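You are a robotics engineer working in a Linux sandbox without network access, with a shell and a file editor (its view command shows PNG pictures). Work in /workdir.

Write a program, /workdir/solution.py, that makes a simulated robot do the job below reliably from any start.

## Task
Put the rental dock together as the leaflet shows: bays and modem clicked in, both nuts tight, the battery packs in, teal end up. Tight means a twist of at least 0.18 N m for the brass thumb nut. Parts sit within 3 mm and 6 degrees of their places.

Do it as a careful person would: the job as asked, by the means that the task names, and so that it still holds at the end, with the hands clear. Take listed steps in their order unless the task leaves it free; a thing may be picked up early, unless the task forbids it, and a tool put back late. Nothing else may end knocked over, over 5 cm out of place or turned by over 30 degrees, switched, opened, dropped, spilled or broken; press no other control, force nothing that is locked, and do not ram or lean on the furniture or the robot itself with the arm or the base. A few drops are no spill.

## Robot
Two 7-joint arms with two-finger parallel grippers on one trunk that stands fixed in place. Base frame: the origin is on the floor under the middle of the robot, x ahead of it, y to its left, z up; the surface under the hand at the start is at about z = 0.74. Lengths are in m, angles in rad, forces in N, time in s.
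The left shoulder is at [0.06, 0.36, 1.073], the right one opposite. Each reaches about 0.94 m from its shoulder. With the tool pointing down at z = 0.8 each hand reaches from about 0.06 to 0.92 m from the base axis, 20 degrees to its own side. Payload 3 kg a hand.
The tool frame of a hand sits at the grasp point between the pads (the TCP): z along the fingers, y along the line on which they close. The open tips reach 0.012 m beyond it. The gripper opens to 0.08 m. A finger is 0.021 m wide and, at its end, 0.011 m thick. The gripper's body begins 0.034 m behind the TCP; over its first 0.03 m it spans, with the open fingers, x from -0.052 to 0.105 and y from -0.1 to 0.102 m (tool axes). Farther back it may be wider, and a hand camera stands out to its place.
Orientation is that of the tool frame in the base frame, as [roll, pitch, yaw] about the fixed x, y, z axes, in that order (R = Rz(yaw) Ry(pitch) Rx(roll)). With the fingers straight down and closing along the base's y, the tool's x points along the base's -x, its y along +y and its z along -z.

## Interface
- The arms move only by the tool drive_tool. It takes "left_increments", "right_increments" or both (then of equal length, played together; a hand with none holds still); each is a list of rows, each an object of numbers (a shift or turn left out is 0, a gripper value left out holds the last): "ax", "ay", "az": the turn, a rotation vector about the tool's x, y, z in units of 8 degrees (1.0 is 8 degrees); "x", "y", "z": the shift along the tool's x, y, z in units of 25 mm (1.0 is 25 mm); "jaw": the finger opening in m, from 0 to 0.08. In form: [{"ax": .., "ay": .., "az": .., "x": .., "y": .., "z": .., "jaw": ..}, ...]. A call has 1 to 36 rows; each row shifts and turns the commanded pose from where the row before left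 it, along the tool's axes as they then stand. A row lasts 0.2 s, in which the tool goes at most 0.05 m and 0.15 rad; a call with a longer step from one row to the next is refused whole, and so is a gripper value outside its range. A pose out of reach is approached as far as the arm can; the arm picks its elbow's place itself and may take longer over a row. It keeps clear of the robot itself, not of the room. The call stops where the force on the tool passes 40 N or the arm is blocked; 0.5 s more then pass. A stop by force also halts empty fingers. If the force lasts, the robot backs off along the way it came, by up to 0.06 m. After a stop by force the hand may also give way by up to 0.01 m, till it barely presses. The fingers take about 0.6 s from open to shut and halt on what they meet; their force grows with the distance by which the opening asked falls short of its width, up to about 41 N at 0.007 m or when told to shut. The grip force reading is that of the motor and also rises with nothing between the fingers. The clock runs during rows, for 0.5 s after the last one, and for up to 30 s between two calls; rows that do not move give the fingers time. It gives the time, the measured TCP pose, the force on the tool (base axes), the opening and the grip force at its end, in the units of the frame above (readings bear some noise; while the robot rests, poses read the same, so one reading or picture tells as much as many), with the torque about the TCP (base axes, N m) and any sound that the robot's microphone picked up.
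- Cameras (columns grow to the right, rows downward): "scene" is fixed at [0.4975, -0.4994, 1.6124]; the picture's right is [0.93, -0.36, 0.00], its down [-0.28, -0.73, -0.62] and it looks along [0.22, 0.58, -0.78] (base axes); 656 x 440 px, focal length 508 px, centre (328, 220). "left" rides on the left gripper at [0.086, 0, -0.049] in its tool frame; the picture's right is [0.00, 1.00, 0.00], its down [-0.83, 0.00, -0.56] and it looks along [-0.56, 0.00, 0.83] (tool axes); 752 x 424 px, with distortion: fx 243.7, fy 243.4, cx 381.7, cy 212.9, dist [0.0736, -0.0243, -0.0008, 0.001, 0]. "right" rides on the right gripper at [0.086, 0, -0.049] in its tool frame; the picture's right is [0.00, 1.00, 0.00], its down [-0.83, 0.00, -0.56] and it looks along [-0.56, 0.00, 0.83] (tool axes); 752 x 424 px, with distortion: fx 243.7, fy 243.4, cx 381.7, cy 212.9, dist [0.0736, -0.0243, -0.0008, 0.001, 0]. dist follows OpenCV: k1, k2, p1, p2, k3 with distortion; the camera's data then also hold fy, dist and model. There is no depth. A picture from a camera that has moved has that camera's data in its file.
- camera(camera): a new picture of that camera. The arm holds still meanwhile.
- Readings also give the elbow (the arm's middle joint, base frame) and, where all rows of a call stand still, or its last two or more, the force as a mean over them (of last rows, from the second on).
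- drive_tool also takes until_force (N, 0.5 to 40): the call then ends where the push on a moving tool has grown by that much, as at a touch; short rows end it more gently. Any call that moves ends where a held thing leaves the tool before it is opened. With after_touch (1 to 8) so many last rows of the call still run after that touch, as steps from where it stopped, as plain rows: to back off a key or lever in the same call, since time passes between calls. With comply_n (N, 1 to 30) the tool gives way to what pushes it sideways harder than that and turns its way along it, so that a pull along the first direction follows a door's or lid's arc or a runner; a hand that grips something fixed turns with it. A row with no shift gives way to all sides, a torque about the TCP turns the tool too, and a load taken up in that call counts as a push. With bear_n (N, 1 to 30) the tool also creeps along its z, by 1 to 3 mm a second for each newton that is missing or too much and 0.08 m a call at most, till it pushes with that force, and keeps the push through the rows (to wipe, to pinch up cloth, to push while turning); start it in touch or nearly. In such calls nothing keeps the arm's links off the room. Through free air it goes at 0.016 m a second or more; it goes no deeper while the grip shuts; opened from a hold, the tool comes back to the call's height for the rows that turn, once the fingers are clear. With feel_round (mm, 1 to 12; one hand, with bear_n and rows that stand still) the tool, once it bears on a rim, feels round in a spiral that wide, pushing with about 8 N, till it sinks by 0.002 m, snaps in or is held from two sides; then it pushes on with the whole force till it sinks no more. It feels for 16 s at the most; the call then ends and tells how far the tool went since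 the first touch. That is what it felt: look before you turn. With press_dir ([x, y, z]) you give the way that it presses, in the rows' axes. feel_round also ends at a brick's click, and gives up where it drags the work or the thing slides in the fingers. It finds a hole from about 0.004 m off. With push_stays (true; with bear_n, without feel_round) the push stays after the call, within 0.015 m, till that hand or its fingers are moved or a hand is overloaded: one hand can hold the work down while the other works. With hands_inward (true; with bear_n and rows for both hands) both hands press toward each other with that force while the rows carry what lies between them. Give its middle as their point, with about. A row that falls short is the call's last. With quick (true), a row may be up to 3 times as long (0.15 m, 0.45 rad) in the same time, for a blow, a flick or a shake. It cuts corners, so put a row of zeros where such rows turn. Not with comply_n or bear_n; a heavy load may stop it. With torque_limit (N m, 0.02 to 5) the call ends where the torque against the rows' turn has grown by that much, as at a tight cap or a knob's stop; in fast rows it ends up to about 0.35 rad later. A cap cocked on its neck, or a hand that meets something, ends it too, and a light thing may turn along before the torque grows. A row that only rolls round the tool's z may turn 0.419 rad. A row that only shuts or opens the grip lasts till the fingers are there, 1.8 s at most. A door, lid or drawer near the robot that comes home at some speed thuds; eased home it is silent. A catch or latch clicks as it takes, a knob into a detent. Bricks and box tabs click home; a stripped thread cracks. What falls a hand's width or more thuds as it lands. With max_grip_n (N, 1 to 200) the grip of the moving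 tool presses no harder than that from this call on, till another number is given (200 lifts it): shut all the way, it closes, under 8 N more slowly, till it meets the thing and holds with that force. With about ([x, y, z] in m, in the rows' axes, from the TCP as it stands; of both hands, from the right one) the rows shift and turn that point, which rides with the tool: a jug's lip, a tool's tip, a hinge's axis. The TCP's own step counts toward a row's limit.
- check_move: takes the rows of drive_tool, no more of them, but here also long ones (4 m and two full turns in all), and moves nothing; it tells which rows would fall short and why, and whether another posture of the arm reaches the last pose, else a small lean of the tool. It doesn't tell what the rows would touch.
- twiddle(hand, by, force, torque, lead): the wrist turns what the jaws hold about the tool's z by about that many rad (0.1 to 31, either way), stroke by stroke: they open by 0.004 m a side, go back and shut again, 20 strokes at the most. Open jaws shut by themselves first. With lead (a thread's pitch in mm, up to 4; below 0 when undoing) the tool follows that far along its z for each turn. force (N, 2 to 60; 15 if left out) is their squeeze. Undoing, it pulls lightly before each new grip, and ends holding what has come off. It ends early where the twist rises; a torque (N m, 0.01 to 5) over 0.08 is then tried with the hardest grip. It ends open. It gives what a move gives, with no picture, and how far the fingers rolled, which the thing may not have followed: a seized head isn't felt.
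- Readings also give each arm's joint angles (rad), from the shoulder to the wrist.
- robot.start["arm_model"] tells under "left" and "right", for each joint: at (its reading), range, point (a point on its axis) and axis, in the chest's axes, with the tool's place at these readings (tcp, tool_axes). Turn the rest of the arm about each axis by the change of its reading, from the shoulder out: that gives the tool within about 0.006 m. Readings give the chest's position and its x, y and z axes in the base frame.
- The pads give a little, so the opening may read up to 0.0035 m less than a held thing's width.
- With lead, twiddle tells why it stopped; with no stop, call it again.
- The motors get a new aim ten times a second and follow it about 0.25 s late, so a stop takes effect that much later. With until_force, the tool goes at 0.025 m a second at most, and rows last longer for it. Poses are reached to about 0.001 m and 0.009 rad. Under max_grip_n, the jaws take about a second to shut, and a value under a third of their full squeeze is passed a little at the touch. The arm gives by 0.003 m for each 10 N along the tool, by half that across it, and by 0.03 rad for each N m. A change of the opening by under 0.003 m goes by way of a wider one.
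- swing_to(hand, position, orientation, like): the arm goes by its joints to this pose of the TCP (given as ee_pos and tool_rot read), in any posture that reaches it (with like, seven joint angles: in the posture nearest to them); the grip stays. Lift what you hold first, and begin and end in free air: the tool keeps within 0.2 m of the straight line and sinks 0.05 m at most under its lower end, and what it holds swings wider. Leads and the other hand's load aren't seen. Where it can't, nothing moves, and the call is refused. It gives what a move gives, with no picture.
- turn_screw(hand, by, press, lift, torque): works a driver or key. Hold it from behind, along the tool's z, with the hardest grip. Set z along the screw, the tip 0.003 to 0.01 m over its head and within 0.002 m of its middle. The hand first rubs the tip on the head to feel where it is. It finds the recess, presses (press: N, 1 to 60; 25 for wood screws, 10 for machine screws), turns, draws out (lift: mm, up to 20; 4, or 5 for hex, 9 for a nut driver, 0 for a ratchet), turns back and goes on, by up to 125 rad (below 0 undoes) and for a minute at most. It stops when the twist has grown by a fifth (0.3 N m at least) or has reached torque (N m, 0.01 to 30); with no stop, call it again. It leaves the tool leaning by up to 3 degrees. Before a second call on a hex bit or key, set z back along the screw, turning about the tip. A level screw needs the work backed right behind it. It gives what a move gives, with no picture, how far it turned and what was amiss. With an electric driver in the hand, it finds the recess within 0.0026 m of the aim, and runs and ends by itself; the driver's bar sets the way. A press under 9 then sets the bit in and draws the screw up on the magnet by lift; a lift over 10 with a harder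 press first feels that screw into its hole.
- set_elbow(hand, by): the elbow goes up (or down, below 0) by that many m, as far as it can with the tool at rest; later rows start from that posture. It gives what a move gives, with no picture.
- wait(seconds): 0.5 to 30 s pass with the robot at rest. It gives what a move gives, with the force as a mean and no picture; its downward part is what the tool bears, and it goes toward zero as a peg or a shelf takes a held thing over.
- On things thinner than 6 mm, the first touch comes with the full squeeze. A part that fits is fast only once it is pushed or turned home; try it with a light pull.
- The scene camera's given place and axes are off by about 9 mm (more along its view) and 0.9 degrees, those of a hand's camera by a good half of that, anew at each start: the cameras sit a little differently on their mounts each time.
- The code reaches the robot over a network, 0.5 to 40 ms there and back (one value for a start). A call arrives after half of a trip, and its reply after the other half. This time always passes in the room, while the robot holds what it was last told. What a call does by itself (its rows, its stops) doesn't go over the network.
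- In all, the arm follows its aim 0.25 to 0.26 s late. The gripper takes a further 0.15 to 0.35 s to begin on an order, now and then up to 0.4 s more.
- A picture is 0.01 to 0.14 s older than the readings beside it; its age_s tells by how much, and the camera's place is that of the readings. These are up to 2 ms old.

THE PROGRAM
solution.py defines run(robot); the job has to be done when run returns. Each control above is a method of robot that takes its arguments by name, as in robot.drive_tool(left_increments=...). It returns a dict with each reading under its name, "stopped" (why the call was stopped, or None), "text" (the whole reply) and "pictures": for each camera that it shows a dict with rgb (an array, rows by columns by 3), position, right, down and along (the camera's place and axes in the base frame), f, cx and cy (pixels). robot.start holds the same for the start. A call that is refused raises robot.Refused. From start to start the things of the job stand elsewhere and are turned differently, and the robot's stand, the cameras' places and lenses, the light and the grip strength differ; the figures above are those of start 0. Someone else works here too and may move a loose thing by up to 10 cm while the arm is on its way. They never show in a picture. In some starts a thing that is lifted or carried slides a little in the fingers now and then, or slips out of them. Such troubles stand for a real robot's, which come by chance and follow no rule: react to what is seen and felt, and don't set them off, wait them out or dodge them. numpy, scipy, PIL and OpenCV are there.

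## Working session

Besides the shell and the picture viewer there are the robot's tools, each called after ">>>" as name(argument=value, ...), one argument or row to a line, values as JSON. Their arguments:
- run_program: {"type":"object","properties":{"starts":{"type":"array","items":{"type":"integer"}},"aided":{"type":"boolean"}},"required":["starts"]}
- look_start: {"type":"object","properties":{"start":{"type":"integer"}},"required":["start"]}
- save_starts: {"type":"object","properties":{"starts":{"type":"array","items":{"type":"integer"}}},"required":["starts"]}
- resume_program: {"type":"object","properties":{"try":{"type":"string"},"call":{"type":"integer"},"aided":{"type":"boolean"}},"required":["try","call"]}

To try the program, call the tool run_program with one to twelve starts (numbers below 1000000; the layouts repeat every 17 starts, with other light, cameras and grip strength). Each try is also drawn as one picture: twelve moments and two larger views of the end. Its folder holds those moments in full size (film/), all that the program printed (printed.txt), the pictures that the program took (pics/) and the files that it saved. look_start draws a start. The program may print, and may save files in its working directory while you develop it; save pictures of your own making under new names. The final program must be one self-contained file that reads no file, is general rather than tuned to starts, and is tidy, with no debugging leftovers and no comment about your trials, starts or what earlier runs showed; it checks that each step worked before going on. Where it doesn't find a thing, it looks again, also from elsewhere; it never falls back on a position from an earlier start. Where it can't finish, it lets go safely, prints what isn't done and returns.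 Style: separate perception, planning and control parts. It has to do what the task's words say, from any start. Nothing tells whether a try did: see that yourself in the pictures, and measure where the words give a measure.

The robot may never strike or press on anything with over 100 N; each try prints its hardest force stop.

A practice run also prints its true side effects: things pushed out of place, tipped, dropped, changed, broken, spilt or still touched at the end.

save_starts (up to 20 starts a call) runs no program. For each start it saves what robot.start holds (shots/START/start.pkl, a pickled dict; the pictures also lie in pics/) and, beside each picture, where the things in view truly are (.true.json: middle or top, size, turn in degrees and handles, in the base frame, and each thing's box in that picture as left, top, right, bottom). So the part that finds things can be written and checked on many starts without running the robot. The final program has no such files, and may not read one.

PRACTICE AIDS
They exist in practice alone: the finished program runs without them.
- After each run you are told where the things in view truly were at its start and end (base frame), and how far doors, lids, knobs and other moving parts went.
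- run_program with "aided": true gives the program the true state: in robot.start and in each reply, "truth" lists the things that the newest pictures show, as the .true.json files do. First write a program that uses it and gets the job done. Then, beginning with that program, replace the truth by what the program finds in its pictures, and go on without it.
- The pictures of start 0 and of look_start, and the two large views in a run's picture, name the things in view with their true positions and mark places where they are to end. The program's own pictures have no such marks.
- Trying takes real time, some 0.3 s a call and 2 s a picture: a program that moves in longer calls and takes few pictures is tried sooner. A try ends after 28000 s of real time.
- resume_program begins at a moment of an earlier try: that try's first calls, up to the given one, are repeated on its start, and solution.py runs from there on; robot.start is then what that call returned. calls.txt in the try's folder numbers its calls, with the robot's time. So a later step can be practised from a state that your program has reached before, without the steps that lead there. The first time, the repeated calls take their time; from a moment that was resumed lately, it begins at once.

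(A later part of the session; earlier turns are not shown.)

```bash
cd /workdir && export OMP_NUM_THREADS=1 OPENBLAS_NUM_THREADS=1; timeout 3000 python dev/d3.py 12 nut_1:back nut_2:back modem:flip modem:back modem:side bay_2:flip bay_2:back bay_2:side sign:back pack_1:side pack_2:side pack_3:side pack_3:flip pack_2:back > tmp/d3.txt 2>&1; cat tmp/d3.txt
```

```text
Still running in the background as job /tmp/bash_jobs.1000/33a2796886e6 (pid 4907).
```

```bash
cd /workdir && cat tmp/d3.txt
```

```text
nut_1:back {'1': 6, '2': 6} 71s
nut_2:back {'1': 3, '3w': 1, '2': 8} 81s
     3w L16 n7 [-28. -85.  65.] |r t103 l1.1/0.9|l t90 l0.1/0.1|l t0 l0.9/0.7 bend -1.02
modem:flip {'3': 5, 'NONE': 7} 61s
     NONE L14 n0 [115. 225.  16.] 
     NONE L8 n1 [-108.   42.   16.] 
     NONE L14 n2 [125. 249.  16.] 
     NONE L12 n4 [ 21. 143.  16.] 
modem:back {'3': 9, '2': 3} 62s
modem:side {'2w': 1, 'NONE': 4, '2': 4, '3': 2, '3w': 1} 46s
     2w L14 n0 [115. 225.  15.] |l t0 l0.7/0.9|r t0 l0.0/0.0 bend -0.84
     NONE L12 n4 [ 21. 143.  15.] 
     3w L7 n6 [138.  82.  31.] |l t90 l0.8/0.8|l t0 l0.8/0.8|l t0 l0.0/0.0 bend -0.91
     NONE L12 n8 [44. 13. 27.] 
bay_2:flip {'NONE': 2, '4': 1, '3': 6, '3w': 1, '4w': 2} 69s
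     NONE L14 n2 [-21. 164.  25.] 
     4w L12 n4 [124. 174.  25.] |l t90 l0.6/0.9|l t90 l0.3/0.3|l t0 l0.7/0.9|l t0 l0.0/0.0 bend -1.03
     NONE L7 n6 [ 31. 150.  25.] 
     4w L12 n8 [104. 208.  25.] |l t90 l0.6/0.9|l t90 l0.3/0.3|l t0 l0.7/0.9|l t0 l0.0/0.0 bend -1.03
bay_2:back {'1': 1, '3': 1, '2': 10} 38s
bay_2:side {'3': 5, '2': 7} 59s
sign:back {'2': 10, 'NONE': 2} 14s
     NONE L7 n6 [ 114. -175.    2.] 
     NONE L7 n9 [ 155. -142.    2.] 
pack_1:side {'1': 4, '2': 7, 'NONE': 1} 15s
     NONE L8 n1 [   5. -156.   36.] 
pack_2:side {'3': 10, '2': 2} 19s
pack_3:side {'1': 2, '2': 10} 19s
pack_3:flip {'3': 2, '2': 9, 'NONE': 1} 23s
     NONE L7 n6 [ 55. -83. 112.] 
pack_2:back {'1': 7, '2w': 3, '2': 1, 'NONE': 1} 9s
     2w L14 n0 [  32. -128.   31.] |r t0 l0.4/1.2|r t0 l0.0/0.0 bend -1.19
     NONE L13 n3 [ -32. -130.   31.] 
     2w L12 n4 [ -49. -151.   31.] |r t0 l0.4/1.2|r t0 l0.0/0.0 bend -1.19
     2w L2 n11 [  79. -249.   31.] |r t0 l0.5/1.1|r t0 l0.0/0.0 bend -1.15
```

```bash
cd /workdir && ls && wc -l src/*.py && cat src/30_planning.py
```

```text
dev
mk.py
pics
runs
shots
solution.py
src
start0
summ.py
tmp
    86 src/00_geometry.py
   213 src/10_kit.py
   696 src/20_perception.py
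   409 src/30_planning.py
   205 src/40_control.py
   432 src/50_job.py
  2041 total

# ======================================================================================
# Planning: which hand takes a part how, where it may rest on the way, and the paths.
# ======================================================================================

SHOULDERS = {"left": np.array([0.06, 0.36, 1.073]), "right": np.array([0.06, -0.36, 1.073])}
DOWN = np.diag([-1.0, 1, -1, 1])
PARKING = {side: shift([0.38, np.sign(shoulder[1]) * 0.5, 1.08]) @ DOWN for side, shoulder in SHOULDERS.items()}
UPPER_ARM, FOREARM, WRIST_OFFSET = 0.3265, 0.3925, 0.088
YAW_RANGE = 2.86  # to either side of the wrist's middle
CAMERA_PLACE, CAMERA_AXIS = np.array([0.086, 0, -0.049]), np.array([-0.56, 0, 0.828])
HOVER = 0.09
STROKE_STEP = 0.14


def hanging(tool):
    """The tool's frame, turned about the line on which the fingers close till its z points down."""
    return tool @ turn(Y * np.arctan2(-tool[2, 0], -tool[2, 2]))


def backed_off(tool, distance):
    """A tool pose moved upward without moving along the line on which the fingers close."""
    return shift(hanging(tool)[:3, 2] * -distance) @ tool


def middle_yaw(side, positions):
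    """The hand's yaw at which its last joint is in the middle of its range."""
    away = positions - SHOULDERS[side]
    return np.arctan2(away[..., 1], away[..., 0]) - np.sign(SHOULDERS[side][1]) * np.pi / 4


def hand_yaw(side, poses):
    middle = middle_yaw(side, poses[..., :3, 3])
    yaw = np.arctan2(-poses[..., 1, 0] - poses[..., 0, 1], poses[..., 1, 1] - poses[..., 0, 0])
    return middle + wrap(yaw - middle)


def lean(poses):
    return np.arccos(np.clip(-poses[..., 2, 2], -1, 1))


def reach_left(side, poses):
    """How much farther the arm could stretch at these poses of its tool."""
    axis = poses[..., :3, 2]
    flange = poses[..., :3, 3] - 0.207 * axis - SHOULDERS[side]
    along = dot(flange, axis)
    return UPPER_ARM + FOREARM - np.hypot(along, np.linalg.norm(flange - along[..., None] * axis, axis=-1) - WRIST_OFFSET)


def wrist_bend(side, poses):
    """About how far the tool points down from the line of the forearm, with the elbow up."""
    axis = poses[..., :3, 2]
    flange = poses[..., :3, 3] - 0.207 * axis - SHOULDERS[side]
    dip = np.arctan2(-axis[..., 2], dot(axis, unit(flange * (1, 1, 0))))
    out = np.linalg.norm(flange[..., :2], axis=-1) - WRIST_OFFSET * np.sin(dip)
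    down = WRIST_OFFSET * np.cos(dip) - flange[..., 2]
    span = np.hypot(out, down)
    corner = np.arccos(np.clip((span ** 2 + FOREARM ** 2 - UPPER_ARM ** 2) / (2 * span * FOREARM), -1, 1))
    return dip - np.arctan2(down, out) - corner - 0.21


def strain(side, poses):
    """A cost of tool poses that grows with lean and near the arm's limits; infinite beyond them."""
    reach = np.minimum(reach_left(side, poses), reach_left(side, raised(poses, HOVER)))
    yaw = YAW_RANGE - abs(hand_yaw(side, poses) - middle_yaw(side, poses[..., :3, 3]))
    cost = lean(poses) ** 2 + 0.3 * np.maximum(1 - reach / 0.025, 0) ** 2 + 0.3 * np.maximum(1 - yaw / 0.5, 0) ** 2
    cost += np.clip((-0.25 - wrist_bend(side, poses)) / 0.3, 0, 1.4) ** 2
    return np.where((reach > 0.003) & (yaw > 0.08), cost, np.inf)


def between(side, start, end, step, turn_step, ramp=1):
    """Poses along a straight move that keeps the wrist in its range, slow at both ends for ramp rows."""
    first, last = (np.r_[pose[:3, 3], unit(np.cross(pose[:3, 2], Z)) * lean(pose), hand_yaw(side, pose)]
                   for pose in (start, end))
    change = last - first
    length = max(np.linalg.norm(change[:3]) / step, (np.linalg.norm(change[3:6]) + abs(change[6])) / turn_step)
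    speeds = np.zeros(0)
    while speeds.sum() <= length:
        ranks = np.arange(1, len(speeds) + 2)
        speeds = np.minimum(np.minimum(ranks, ranks[::-1]) / ramp, 1)
    states = first + change * (np.cumsum(speeds) / speeds.sum())[:, None]
    return [shift(state[:3]) @ turn(state[3:6]) @ turn(Z * state[6]) @ DOWN for state in states]


def within(shape, points, margin):
    """Which points lie in the boxes round a shape's solids."""
    inside = ((points > shape.low - margin) & (points < shape.high + margin)).all(-1)
    near = points[inside][:, None]
    inside[inside] = ((near > shape.lows - margin) & (near < shape.highs + margin)).all(2).any(1)
    return inside


def leading_points(shape, spacing, balls=()):
    """Points on the front and the sides of a piece of the gripper."""
    ball = BALL_RADIUS * unit(surface(Shape(box("hand", ORIGIN, (20, 20), -10, 10)), 2 * MM))
    points = np.vstack([surface(shape, spacing), *(middle + ball for middle in balls)])
    buried = within(shape, points + Z * 0.2 * MM, -0.1 * MM)
    for middle in balls:
        buried |= np.linalg.norm(points - middle, axis=1) < BALL_RADIUS - 0.1 * MM
    return points[~buried]


HAND_POINTS = leading_points(HAND, 10 * MM, HAND_BALLS)
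FINGER_POINTS = np.array([point - Y * MM for point in leading_points(finger_shape(2 * MM), 5 * MM) if point[1] > 0])


def finger_points(opening):
    return np.vstack([(FINGER_POINTS + Y * opening / 2) * (1, side, 1) for side in (-1, 1)])


def keep_clear(poses, points, blocked, free):
    """Strikes from free the poses that carry any of the points to where they are blocked; few are tried first."""
    for subset in (points[::37], points):
        chosen = np.flatnonzero(free)
        for chunk in np.array_split(chosen, len(chosen) * len(subset) // 100000 + 1) if len(chosen) else ():
            placed = poses[chunk, :3, :3].astype(np.float32) @ subset.T.astype(np.float32)
            placed += poses[chunk, :3, 3:]
            free[chunk] = ~blocked(placed.transpose(0, 2, 1)).any(1)


def hand_fits(tools, openings, blocks_fingers, blocks_body=None):
    free = np.ones(len(tools), bool)
    for side in (-1, 1):
        fingers = tools.copy()
        fingers[:, :, 3] += side * tools[:, :, 1] * np.reshape(openings, (-1, 1)) / 2
        keep_clear(fingers, FINGER_POINTS * (1, side, 1), blocks_fingers, free)
    if blocks_body:
        keep_clear(tools, HAND_POINTS, blocks_body, free)
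    return free


def has_room(terrain, tools, openings, body=True):
    """At which poses the hand is clear of the terrain, and so on the way straight down to them."""
    return hand_fits(tools, openings, lambda points: terrain.gaps(points, terrain.narrow) < 0.4 * MM,
                     body and (lambda points: terrain.gaps(points, terrain.wide) < 4 * MM))


# Where a part can be held: the axis along which the fingers close, the point between
# their tips, the width there, and a cost that puts the better holds first.
HOLDS = {
    BAY: [(Y, (0, 0, 44), 23.4, 0), (Y, (22, 0, 42), 23.4, 0.6), (Y, (29, 0, 25), 23.4, 0.9), (Y, (0, 0, 6), 23.4, 0.9),
          (X, (0, 0, 44), 70.2, 0.5), (X, (0, 0, 33), 70.2, 0.6), (X, (0, 0, 12), 70.2, 0.9),
          (Z, (0, 3, 25), 50, 1), (Z, (26, 3, 25), 50, 1.1)],
    MODEM: [(axis, (0, 0, height), width, cost + extra) for axis, width, cost in ((Y, 30, 0), (X, 14, 0.1))
            for height, extra in ((25, 0), (20, 0.3), (15, 0.7))] + [(Z, (0, 0, 15.5), 31, 1)],
    NUT: [(Y, (0, 0, 10.5), 26, 0), (Y, (0, 0, 12.5), 26, 0.25), (Y, (0, 0, 8.5), 26, 0.5), (Z, (0, 0, 8), 16, 1)],
    COVER: [(Y, (48.1, 0, 18), 71, 0), (X, (48.1, 0, 18), 18, 1.2)]
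    + [(Y, (x, y, 3.5), 19.3, cost) for x, cost in ((6, 0.3), (-12, 0.7)) for y in (-22.5, 22.5)],
    SIGN: [(Y, (0, 0, 101), 56, 0), (Y, (0, 0, 80), 56, 0.4), (Y, (0, 0, 50), 56, 0.8), (Y, (0, 0, 15), 56, 1),
           (X, (0, 0, 101), 3.3, 0.3), (X, (0, 20, 100), 3.3, 0.7), (X, (0, 20, 55), 3.3, 1), (X, (0, 20, 10), 3.3, 1)],
    PACK: [(X, (0, 0, 110), 61.7, 0), (X, (0, 0, 90), 61.7, 0.4), (X, (0, 0, 60), 61.7, 0.6), (X, (0, 0, 25), 61.7, 1),
           (Y, (0, 0, 110), 14.6, 0.1), (Y, (22, 0, 105), 14.6, 0.7), (Y, (22, 0, 60), 14.6, 0.8),
           (Y, (0, 0, 10), 14.6, 1)],
}
# Where that point lies on the pads, as tool x and z, and a cost; the last ones are for the flat card.
BITES = [(0, 6, 0), (0, 3, 0.05), (0, 9.3, 0.15), (-6.5, 8.5, 0.5), (6.5, 8.5, 0.5),
         (0, 11.3, 1), (-9.8, 11.3, 1.5), (9.8, 11.3, 1.5)]
SEATING_LEAN = {BAY: 0.42, MODEM: 0.42, NUT: 1.25, COVER: 0.85, SIGN: 0.95, PACK: 0.95}
RESTING_LEAN, MOST_SLOPE = 1.25, 0.65
WIDE_GAP, NARROW_GAP = 4 * MM, 2 * MM  # between each open finger and the part
RELAY_COST = 1.0

# A grasp's pose is that of the tool in the part's frame.
Grasp = namedtuple("Grasp", "pose width cost")
Transfer = namedtuple("Transfer", "side thing grasp opening goal final")


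def opening_for(width, gap):
    return np.minimum(width + 2 * gap, WIDEST)


@lru_cache(None)
def grasps_of(part):
    """All grasps round each hold in which the open hand is clear of the part, as arrays."""
    grasps = []
    for (axis, anchor, width, cost), flip, pitch in product(HOLDS[part], (1, -1), np.arange(-31, 32) * 0.1):
        along = turn(axis * pitch)[:3, :3] @ (X if axis is Z else -Z)
        pose = shift(np.array(anchor) * MM)
        pose[:3, :3] = np.column_stack([np.cross(flip * axis, along), flip * axis, along])
        grasps += [Grasp(pose @ shift(np.array([-x, 0, -z]) * MM), width * MM, cost + extra)
                   for x, z, extra in BITES[:None if part is SIGN else 5]]
    poses, widths, costs = map(np.array, zip(*grasps))
    fit = hand_fits(poses, opening_for(widths, WIDE_GAP), lambda points: within(part, points, 1.5 * MM),
                    lambda points: within(part, points, 3 * MM))
    return Grasp(poses[fit], widths[fit], costs[fit])


def pinches(thing):
    """Grasps at any yaw, also across a thing's corners, for where the hand has no room to meet its faces."""
    skin, grasps = apply(thing.pose, thing.shape.skin), []
    for yaw, pitch, ahead, depth in product(np.arange(36) * np.pi / 18, np.arange(-4, 5) * 0.15, (0, -7, 7), (4, 8)):
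        tool = shift(summit(skin, 6 * MM)) @ turn(Z * yaw) @ turn(Y * pitch) @ DOWN @ at((ahead, 0), depth - 12)
        x, y, z = apply(inverse(tool), skin).T
        span = y[(abs(x) < 12 * MM) & (z < 13 * MM)]
        if len(span) and np.ptp(span) < WIDEST - 2 * NARROW_GAP and z.min() > -0.02:
            grasps.append(Grasp(inverse(thing.pose) @ tool @ shift(Y * (span.max() + span.min()) / 2), np.ptp(span),
                                2 + abs(ahead) / 14 + 2 / depth))
    return grasps


def alike(part, pose):
    """The poses that are the same to a part as the one given."""
    count = 11 if part.round else 2 if part.half_turn else 1
    return np.array([pose @ turn(Z * 2 * np.pi * k / count) for k in range(count)])


def resembling(tools, poses):
    """How many of the poses each tool pose is near to."""
    return sum((abs(tools - pose)[..., :3, :] < (0.25, 0.25, 0.25, 0.02)).all((-1, -2)) for pose in poses)


class Station:
    """A place of a part, with the cost of each grasp there: by hand, by pose alike and by grasp.

    Tool poses near the shunned ones cost more, and so does turning the sign's other face to the front."""

    def __init__(self, part, pose, terrain, grasps, shunned, most_lean=RESTING_LEAN):
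        self.poses = alike(part, pose)
        tools = self.poses[:, None] @ grasps.pose
        usable = (lean(tools) < most_lean) & (abs(tools[..., 2, 1]) < MOST_SLOPE)
        widths = np.broadcast_to(grasps.width, usable.shape)
        usable[usable] = has_room(terrain, tools[usable], opening_for(widths[usable], NARROW_GAP))
        tools = tools[usable]
        tight = ~has_room(terrain, tools, opening_for(widths[usable], WIDE_GAP), body=False)
        self.costs = np.full((len(SHOULDERS), *usable.shape), np.inf, np.float32)
        self.costs[:, usable] = [strain(side, tools) + tools[:, 2, 1] ** 2 + 0.25 * tight + 3 * resembling(tools, shunned)
                                 for side in SHOULDERS]
        self.costs[:, 1:] += part is SIGN

    def pose_for(self, hand, grasp):
        return self.poses[self.costs[hand, :, grasp].argmin()]


def resting_places(world, thing, terrain, stances):
    """Poses in which a part can be put down: in a free stand, or on the roomiest spots of the board."""
    part, board = thing.shape, world.board
    places = [board.pose @ place for place in STANDS.get(part, ())]
    places = [place for place in places
              if not any(overlap(Thing(part, place), other) for other in world.loose if other is not thing)]
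    bare, level, bulky = Terrain([board]), board.pose[2, 3], part is COVER
    room = cv2.distanceTransform((abs(terrain.exact - level - 7 * MM) < 8 * MM).astype(np.uint8), cv2.DIST_L2, 3) * MM
    spots = apply(board.pose, np.array(list(product(range(-80, 260, 20), range(-320, 321, 20), [0]))) * MM)
    for stance in stances:
        stance = stance @ shift(-part.middle)
        outside = apply(stance, surface(part.hull, 6 * MM))
        quarters = [(outside[:, :2] * signs > 0.1 * outside[:, :2].max(0)).all(1) for signs in product((-1, 1), repeat=2)]
        for yaw in np.arange(1 if part.round and tilt(stance) < 0.1 else 8) * np.pi / 4:
            points = spots[:, None] + apply(turn(Z * yaw), outside)
            ground = bare.under(points, bare.exact)
            top = ground.max(1)
            steady = np.all([(ground[:, quarter].max(1) > top - MM) for quarter in quarters], 0)
            free = terrain.under(points, terrain.wide).max(1) < top + MM
            low = (top > level - MM) & (top < level + MM + RAIL_HEIGHT * bulky)
            merit = np.minimum(terrain.under(points, room).min(1), 0.1) - 0.2 * spots[:, 0]
            merit = np.where(steady & free & low, merit - bulky * np.linalg.norm(spots - thing.middle, axis=1), -np.inf)
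            for _ in range(20 if bulky else 5):
                best = merit.argmax()
                if np.isfinite(merit[best]):
                    height = top[best] - apply(stance, part.corners)[:, 2].min()
                    places.append(shift(np.r_[spots[best, :2], height]) @ turn(Z * yaw) @ stance)
                merit[np.linalg.norm(spots - spots[best], axis=1) < (0.01 if bulky else 0.09)] = -np.inf
    return places


class Planner:
    """Finds the cheapest chains of transfers that bring a thing to a goal, or with none, to a resting place."""

    def __init__(self, world, thing, goal, shunned):
        self.world, self.thing, self.shunned, self.terrain = world, thing, shunned, world.terrain(thing)
        self.grasps, self.stances = grasps_of(thing.shape), STANCES[thing.shape]
        if goal is None and max(thing.shape.size) < WIDEST:
            self.grasps = Grasp(*map(np.array, zip(*zip(*self.grasps), *pinches(thing))))
            self.stances = [*self.stances, shift(-thing.pose[:3, 3]) @ thing.pose]
        self.start = self._station(thing.pose)
        self.goals = [] if goal is None else [self._station(goal, SEATING_LEAN[thing.shape])]
        self.relays = []

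    def _station(self, pose, *most_lean):
        return Station(self.thing.shape, pose, self.terrain, self.grasps, self.shunned, *most_lean)

    def allow_relays(self):
        if np.isfinite(self.start.costs).any():
            self.relays = list(map(self._station, resting_places(self.world, self.thing, self.terrain, self.stances)))

    def options(self, hand_costs):
        """The first transfers of chains, as (cost of the chain, planner, station, hand, grasp)."""
        stations = self.goals + self.relays
        if not stations:
            return []
        costs = np.array([station.costs.min(1) for station in stations])
        onward = np.array([0.0] * len(self.goals) + [np.inf if self.goals else 0.0] * len(self.relays))
        for _ in range(3 * len(self.goals)):
            arrival = (costs + onward[:, None, None]).min(0) + self.grasps.cost
            onward[1:] = (costs[1:] + arrival).min((1, 2)) + RELAY_COST
        onward += [0.3 * np.linalg.norm((station.poses[0] - self.thing.pose)[:3, 3]) for station in stations]
        totals = costs + onward[:, None, None] + (self.start.costs.min(1) + self.grasps.cost + hand_costs[:, None])
        best = np.argsort(totals, axis=None)[:min(np.isfinite(totals).sum(), 3000)]
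        return [(totals[index], self, stations[index[0]], *index[1:])
                for index in zip(*np.unravel_index(best, totals.shape))]

    def transfer(self, station, hand, index):
        start, pose, width = self.start.pose_for(hand, index), self.grasps.pose[index], self.grasps.width[index]
        spin, tool = inverse(self.thing.pose) @ start, start @ pose
        wide = has_room(self.terrain, tool[None], opening_for(width, WIDE_GAP), body=False)[0]
        return Transfer(list(SHOULDERS)[hand], self.thing, Grasp(spin @ pose, width, self.grasps.cost[index]),
                        opening_for(width, WIDE_GAP if wide else NARROW_GAP),
                        station.pose_for(hand, index) @ inverse(spin), station in self.goals)


def plans(world, things, goal, hand_costs, shunned):
    """Transfers that bring one of the things toward a goal, best first; relays are weighed only where they may pay."""
    planners = [Planner(world, thing, goal, shunned) for thing in things]
    for most in (RELAY_COST + 0.6, np.inf):
        options = [option for planner in planners for option in planner.options(hand_costs) if option[0] < most]
        for _, planner, *choice in sorted(options, key=lambda option: option[0]):
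            yield planner.transfer(*choice)
        for planner in planners if np.isfinite(most) else ():
            planner.allow_relays()


def set_downs(world, side, thing, grasp, shunned):
    """Where a thing that is held in a grasp can be put down, best first."""
    terrain, hand = world.terrain(thing), list(SHOULDERS).index(side)
    only = Grasp(*(np.array([field]) for field in grasp))
    places = resting_places(world, thing, terrain, [*STANCES[thing.shape], shift(-thing.pose[:3, 3]) @ thing.pose])
    stations = [Station(thing.shape, pose, terrain, only, shunned) for pose in places]
    stations = [station for station in stations if np.isfinite(station.costs[hand].min())]
    return [station.pose_for(hand, 0) for station in sorted(stations, key=lambda station: station.costs[hand].min())]


def fingertip_poses(point):
    """Tool poses, upright and leaning, in which the shut fingertips press on a point from above."""
    turns = [turn(Z * yaw) @ turn((roll, pitch, 0)) @ DOWN for yaw, roll, pitch in
             product(np.arange(24) * np.pi / 12, (0, -0.25, 0.25), (0, -0.3, 0.3, -0.6, 0.6))]
    return np.array([shift(point + summit(-apply(pose, finger_points(0)), MM)) @ pose for pose in turns])


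def drags(world, thing, shunned):
    """Ways to slide a thing to where a hand can take it, best first: each a hand and its first and last pose."""
    terrain, grasps, skin = world.terrain(thing), grasps_of(thing.shape), apply(thing.pose, thing.shape.skin)
    base, options = thing.middle + np.array([X, Y, -X, -Y]) * 0.012, []
    presses = fingertip_poses(summit(skin, 6 * MM))
    presses = presses[has_room(terrain, presses, 0)]
    for bearing in heading(world.case.pose) + np.arange(16) * np.pi / 8:
        starts = presses
        for length in np.arange(1, 15) * 0.015:
            move = shift(turn(Z * bearing)[:3, 0] * length)
            sunk = [(terrain.gaps(points, terrain.exact) < -2 * MM).mean() for points in (skin, apply(move, skin))]
            starts = starts[has_room(terrain, move @ starts, 0)]
            ground = terrain.under(apply(move, base), terrain.exact)
            if not len(starts) or sunk[1] > sunk[0] + 0.005 or ground.min() < BOARD_LEVEL - MM:
                break
            cost = (Station(thing.shape, move @ thing.pose, terrain, grasps, shunned).costs + grasps.cost).min()
            for side in SHOULDERS:
                costs = cost + 15 * length + strain(side, move @ starts) + 3 * resembling(starts, shunned)
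                options.append((costs.min(), side, starts[costs.argmin()], move @ starts[costs.argmin()]))
    return [option[1:] for option in sorted(options, key=lambda option: option[0]) if np.isfinite(option[0])]


def route(world, side, start, end, load=None, hold=None):
    """The corners of the lowest safe way between two tool poses: up, across and down; none if there is no way.

    While a part is missing, the way keeps above all places where it might be."""
    if not world.board:
        return [end]
    terrain, floor = world.terrain(load), BOARD_LEVEL + (0.16 if world.missing() else 0.065)
    points = np.vstack([HAND_POINTS[::2], finger_points(WIDEST)[::5], finger_points(0)[::5],
                        *([apply(hold, load.shape.corners)] if load else [])])
    for height in np.arange(min(start[2, 3], end[2, 3]), 1.2, 0.01):
        first, last = (raised(pose, max(height - pose[2, 3], 0)) for pose in (start, end))
        swept = (apply(pose, points) for pose in [first, *between(side, first, last, 0.012, 0.08)])
        if all(cloud[:, 2].min() > floor and terrain.gaps(cloud, terrain.wide).min() > 0.012 for cloud in swept):
            return [first, last, end]
    return []


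def lifted_clear(side, pose, least_height):
    """A tool pose raised above all parts, and drawn toward the shoulder as far as the arm's reach asks."""
    pose = raised(pose, max(BOARD_LEVEL + 0.17 - apply(pose, HAND_POINTS)[:, 2].min(), least_height - pose[2, 3], 0))
    homeward = unit((SHOULDERS[side] - pose[:3, 3]) * (1, 1, 0))
    for _ in range(40):
        if reach_left(side, pose) < 0.02:
            pose = shift(homeward * 0.01) @ pose
    return pose


def viewpoint(side, target, yaw, slant, distance):
    """A tool pose, high above all parts, whose camera looks at a target from as near as the arm reaches."""
    rotation = turn(Z * yaw) @ turn(Y * (0.595 - slant)) @ DOWN
    pose = shift(target - apply(rotation, CAMERA_PLACE + CAMERA_AXIS * distance)) @ rotation
    return lifted_clear(side, pose, 0.94)


def strokes(terrain, seat, opening):
    """The ways to turn a nut on its seat, best first: each a hand and its poses through one clockwise stroke."""
    options, head = [], seat[:3, 3] + Z * 10.5 * MM
    for side, pitch in product(SHOULDERS, (0, -0.3, 0.3)):
        grip = turn(Y * pitch) @ DOWN @ shift(Z * -6 * MM)
        yaws = middle_yaw(side, head) + np.arange(YAW_RANGE - 0.3, 0.3 - YAW_RANGE, -STROKE_STEP)
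        poses = np.array([shift(head) @ turn(Z * yaw) @ grip for yaw in yaws])
        free = (reach_left(side, poses) > 0.015) & has_room(terrain, poses, opening)
        for ok, run in groupby(zip(poses, free), key=lambda pair: pair[1]):
            run = np.array([pose for pose, _ in run])
            spare = max(len(run) - 17, 0) // 2
            run = run[spare:len(run) - spare]
            if ok and len(run) > 3:
                merit = len(run) * STROKE_STEP - 1.5 * abs(pitch) + min(reach_left(side, run).min(), 0.1)
                options.append((merit, side, run))
    return [option[1:] for option in sorted(options, key=lambda option: -option[0])]
```

```bash
cd /workdir && cat src/40_control.py
```

```text
# ======================================================================================
# Control: the arms.
# ======================================================================================

NUT_OPENING, NUT_TWIST = 0.034, 0.35


class Trouble(Exception):
    """Something did not go as planned; places tell where to look for what has changed."""

    def __init__(self, message, *places):
        super().__init__(message)
        self.places = list(places)


class Slip(Trouble):
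    """A part has left the fingers, through no fault of the plan."""


def rows_through(start, poses):
    """The rows of drive_tool that lead the tool from a pose through the others."""
    rows = []
    for before, after in zip([start, *poses], poses):
        step = np.r_[(inverse(before) @ after)[:3, 3] / 0.025, rotation_between(before, after) / np.radians(8)]
        rows.append(dict(zip(("x", "y", "z", "ax", "ay", "az"), map(float, step))))
    return rows


class Link:
    """The robot with its newest readings, and the number of clicks that it has heard."""

    def __init__(self, robot):
        self.robot, self.readings, self.clicks = robot, robot.start, 0

    def call(self, control, **arguments):
        try:
            self.readings = getattr(self.robot, control)(**arguments)
        except self.robot.Refused as refusal:
            raise Trouble(f"the robot refused {control}: {refusal}") from refusal
        self.clicks += any("snap" in line for line in self.readings["text"].splitlines() if "heard" in line)
        return self.readings


class Arm:
    """One arm. While it carries a thing, hold is the thing's pose in the tool frame."""

    MOST_ROWS = 36

    def __init__(self, link, side):
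        self.link, self.side, self.camera = link, side, Camera()
        self.load = self.hold = self.width = None

    def reading(self, name):
        return np.array(self.link.readings[f"{self.side}_{name}"])

    @property
    def pose(self):
        pose = shift(self.reading("ee_pos"))
        pose[:3, :3] = Rotation.from_euler("xyz", self.reading("tool_rot")).as_matrix()
        return pose

    @property
    def opening(self):
        return float(self.reading("width"))

    @property
    def holds_something(self):
        return self.load is not None and self.opening > self.width / 3

    def drive(self, rows, **options):
        """Plays rows; returns why they were stopped, if they were."""
        for first in range(0, len(rows), self.MOST_ROWS):
            reply = self.link.call("drive_tool", **{f"{self.side}_increments": rows[first:first + self.MOST_ROWS]},
                                   **options)
            self._mind_load()
            if reply["stopped"]:
                return reply["stopped"]
        return None

    def _mind_load(self):
        if self.load:
            self.load.pose = self.pose @ self.hold
            if not self.holds_something:
                raise Slip(f"the {self.load.shape.name} slipped out of the fingers", self.load.middle)

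    def _path(self, corners, step, turn_step, ramp):
        return [pose for start, end in zip([self.pose, *corners], corners) if not np.allclose(start, end)
                for pose in between(self.side, start, end, step, turn_step, ramp)]

    def can_follow(self, *legs):
        """Whether all these lists of corners are ways, and in reach one after the other."""
        if not all(len(leg) for leg in legs):
            return False
        rows = rows_through(self.pose, self._path([corner for leg in legs for corner in leg], 0.3, 1.0, 1)) or [{}]
        try:
            reply = self.link.robot.check_move(**{f"{self.side}_increments": rows})
        except self.link.robot.Refused:
            return False
        return "every row is in reach" in reply["text"]

    def glide(self, *corners, step=0.04):
        """Moves through free air in straight lines."""
        stopped = self.drive(rows_through(self.pose, self._path(corners, step, 0.14, 3)))
        if stopped or np.linalg.norm((self.pose - corners[-1])[:3, 3]) > 0.012:
            raise Trouble(f"the {self.side} arm did not get where it was sent ({stopped})")

    def rise(self, height):
        """Draws the hand back and goes up to a height, as far as the arm can."""
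        clear = backed_off(self.pose, 0.03)
        self.drive(rows_through(self.pose, self._path([clear, lifted_clear(self.side, clear, height)], 0.015, 0.1, 3)))

    def swing(self, pose):
        """Goes by the joints to a pose high up, in a posture like that of the start."""
        self.link.call("swing_to", hand=self.side, position=pose[:3, 3].tolist(),
                       orientation=Rotation.from_matrix(pose[:3, :3]).as_euler("xyz").tolist(),
                       like=list(self.link.robot.start[f"{self.side}_joint angles"]))

    def align(self, pose, point=(0, 0, 0), tolerance=0.25 * MM):
        """Comes to a pose in free air so that a point of the tool frame is exactly in its place."""
        for _ in range(4):
            miss = apply(pose, point) - apply(self.pose, point)
            angle = np.linalg.norm(rotation_between(self.pose, pose))
            if np.linalg.norm(miss[:2]) < tolerance and abs(miss[2]) < MM and angle < 0.012:
                return
            if self.feel(pose, 6, 5 * MM, 0.1):
                raise Trouble(f"the {self.side} hand touched something where it should be free", self.pose[:3, 3])

    def feel(self, pose, force, step=MM, turn_step=0.02):
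        """Moves to a pose unless the push grows by force on the way; returns whether it did."""
        return bool(self.drive(rows_through(self.pose, self._path([pose], step, turn_step, 1)), until_force=force))

    def feel_round(self, force):
        """Searches in a small spiral for the opening under the held part, and presses it in."""
        self.drive([{}] * 2, bear_n=force, feel_round=4, press_dir=(-self.pose[2, :3]).tolist())

    def wedge(self):
        """Turns the held card in its slot till it touches both walls, so that it cannot lean."""
        axis = shift(self.load.middle)
        poses = [axis @ turn(Z * angle) @ inverse(axis) @ self.pose for angle in np.linspace(0.003, 0.07, 22)]
        self.drive(rows_through(self.pose, poses), torque_limit=0.12)

    def drag(self, move):
        """Presses the fingertips lightly on what lies under them, draws it along and lifts them."""
        if self.feel(backed_off(self.pose, -0.033), 2.5):
            poses = [self.pose] * 5 + self._path([shift(move) @ self.pose], 7 * MM, 0.1, 3)
            self.drive(rows_through(self.pose, poses), bear_n=5, press_dir=(-self.pose[2, :3]).tolist())
        self.glide(backed_off(self.pose, 0.04), step=0.015)

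    def grip(self, opening):
        self.drive([{"jaw": float(opening)}])

    def take(self, thing, grasp):
        """Shuts the fingers on a thing that lies between them."""
        self.grip(0)
        self.link.call("wait", seconds=0.5)
        if not max(grasp.width - 4.5 * MM, 0.3 * MM) < self.opening < grasp.width + 1.5 * MM:
            raise Trouble(f"the fingers did not close well on the {thing.shape.name}", thing.middle)
        meant = thing.pose @ grasp.pose
        miss = np.r_[(inverse(self.pose) @ meant)[:3, 3], rotation_between(self.pose, meant)] * (1, 0, 1, 0, 1, 0)
        self.load, self.hold, self.width = thing, nudge(miss) @ inverse(grasp.pose), grasp.width

    def release(self):
        """Lets go in two stages, so as not to jolt the thing, and draws the hand back."""
        self.load = None
        for gap in (0.4 * MM, 2.2 * MM):
            self.grip(opening_for(self.width, gap))
        self.glide(backed_off(self.pose, 0.04), step=0.015)

    @property
    def twist(self):
        """The torque with which something resists a clockwise turn about the vertical."""
        return self.reading("ft_torque")[2]

    def screw(self, stroke, height):
        """Turns the nut between the open fingers down its thread, stroke by stroke; returns the twist reached."""
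        back, seated = [], False
        for _ in range(int(1.6 * THREAD_LENGTH / THREAD_LEAD / STROKE_STEP / (len(stroke) - 1)) + 2):
            self.drive(back + [{"jaw": 0.0}])
            poses = [raised(pose, max(height - THREAD_LEAD * STROKE_STEP * k, 0)) for k, pose in enumerate(stroke)]
            if not seated:
                seated = bool(self.drive(rows_through(self.pose, poses[1:]), torque_limit=0.1))
            while seated and self.twist < NUT_TWIST and hand_yaw(self.side, self.pose) > hand_yaw(self.side, poses[-1]):
                axis = shift(apply(poses[0], Z * 6 * MM))
                self.drive(rows_through(self.pose, [axis @ turn(Z * -0.05) @ inverse(axis) @ self.pose]))
            if self.twist >= NUT_TWIST:
                break
            turned = hand_yaw(self.side, poses[0]) - hand_yaw(self.side, self.pose)
            height, seated = max(height - THREAD_LEAD * turned, 0), False
            passed = [raised(pose, height) for pose in stroke[:int(abs(turned) / STROKE_STEP) + 1]]
            back = [{"jaw": NUT_OPENING}] + rows_through(self.pose, passed[::-1])
        return self.twist

    def view(self, picture):
        return View(picture, self.camera, [Thing(finger_shape(self.opening, 1.5), self.pose)])

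    def look(self):
        """A picture, taken once the arm has come to rest."""
        for _ in range(4):
            before = self.pose
            self.link.call("wait", seconds=0.5)
            if abs(self.pose - before)[:3, 3].max() < 0.35 * MM and abs(self.pose - before).max() < 0.003:
                break
        self._mind_load()
        return self.view(self.link.robot.camera(camera=self.side)["pictures"][self.side])
```

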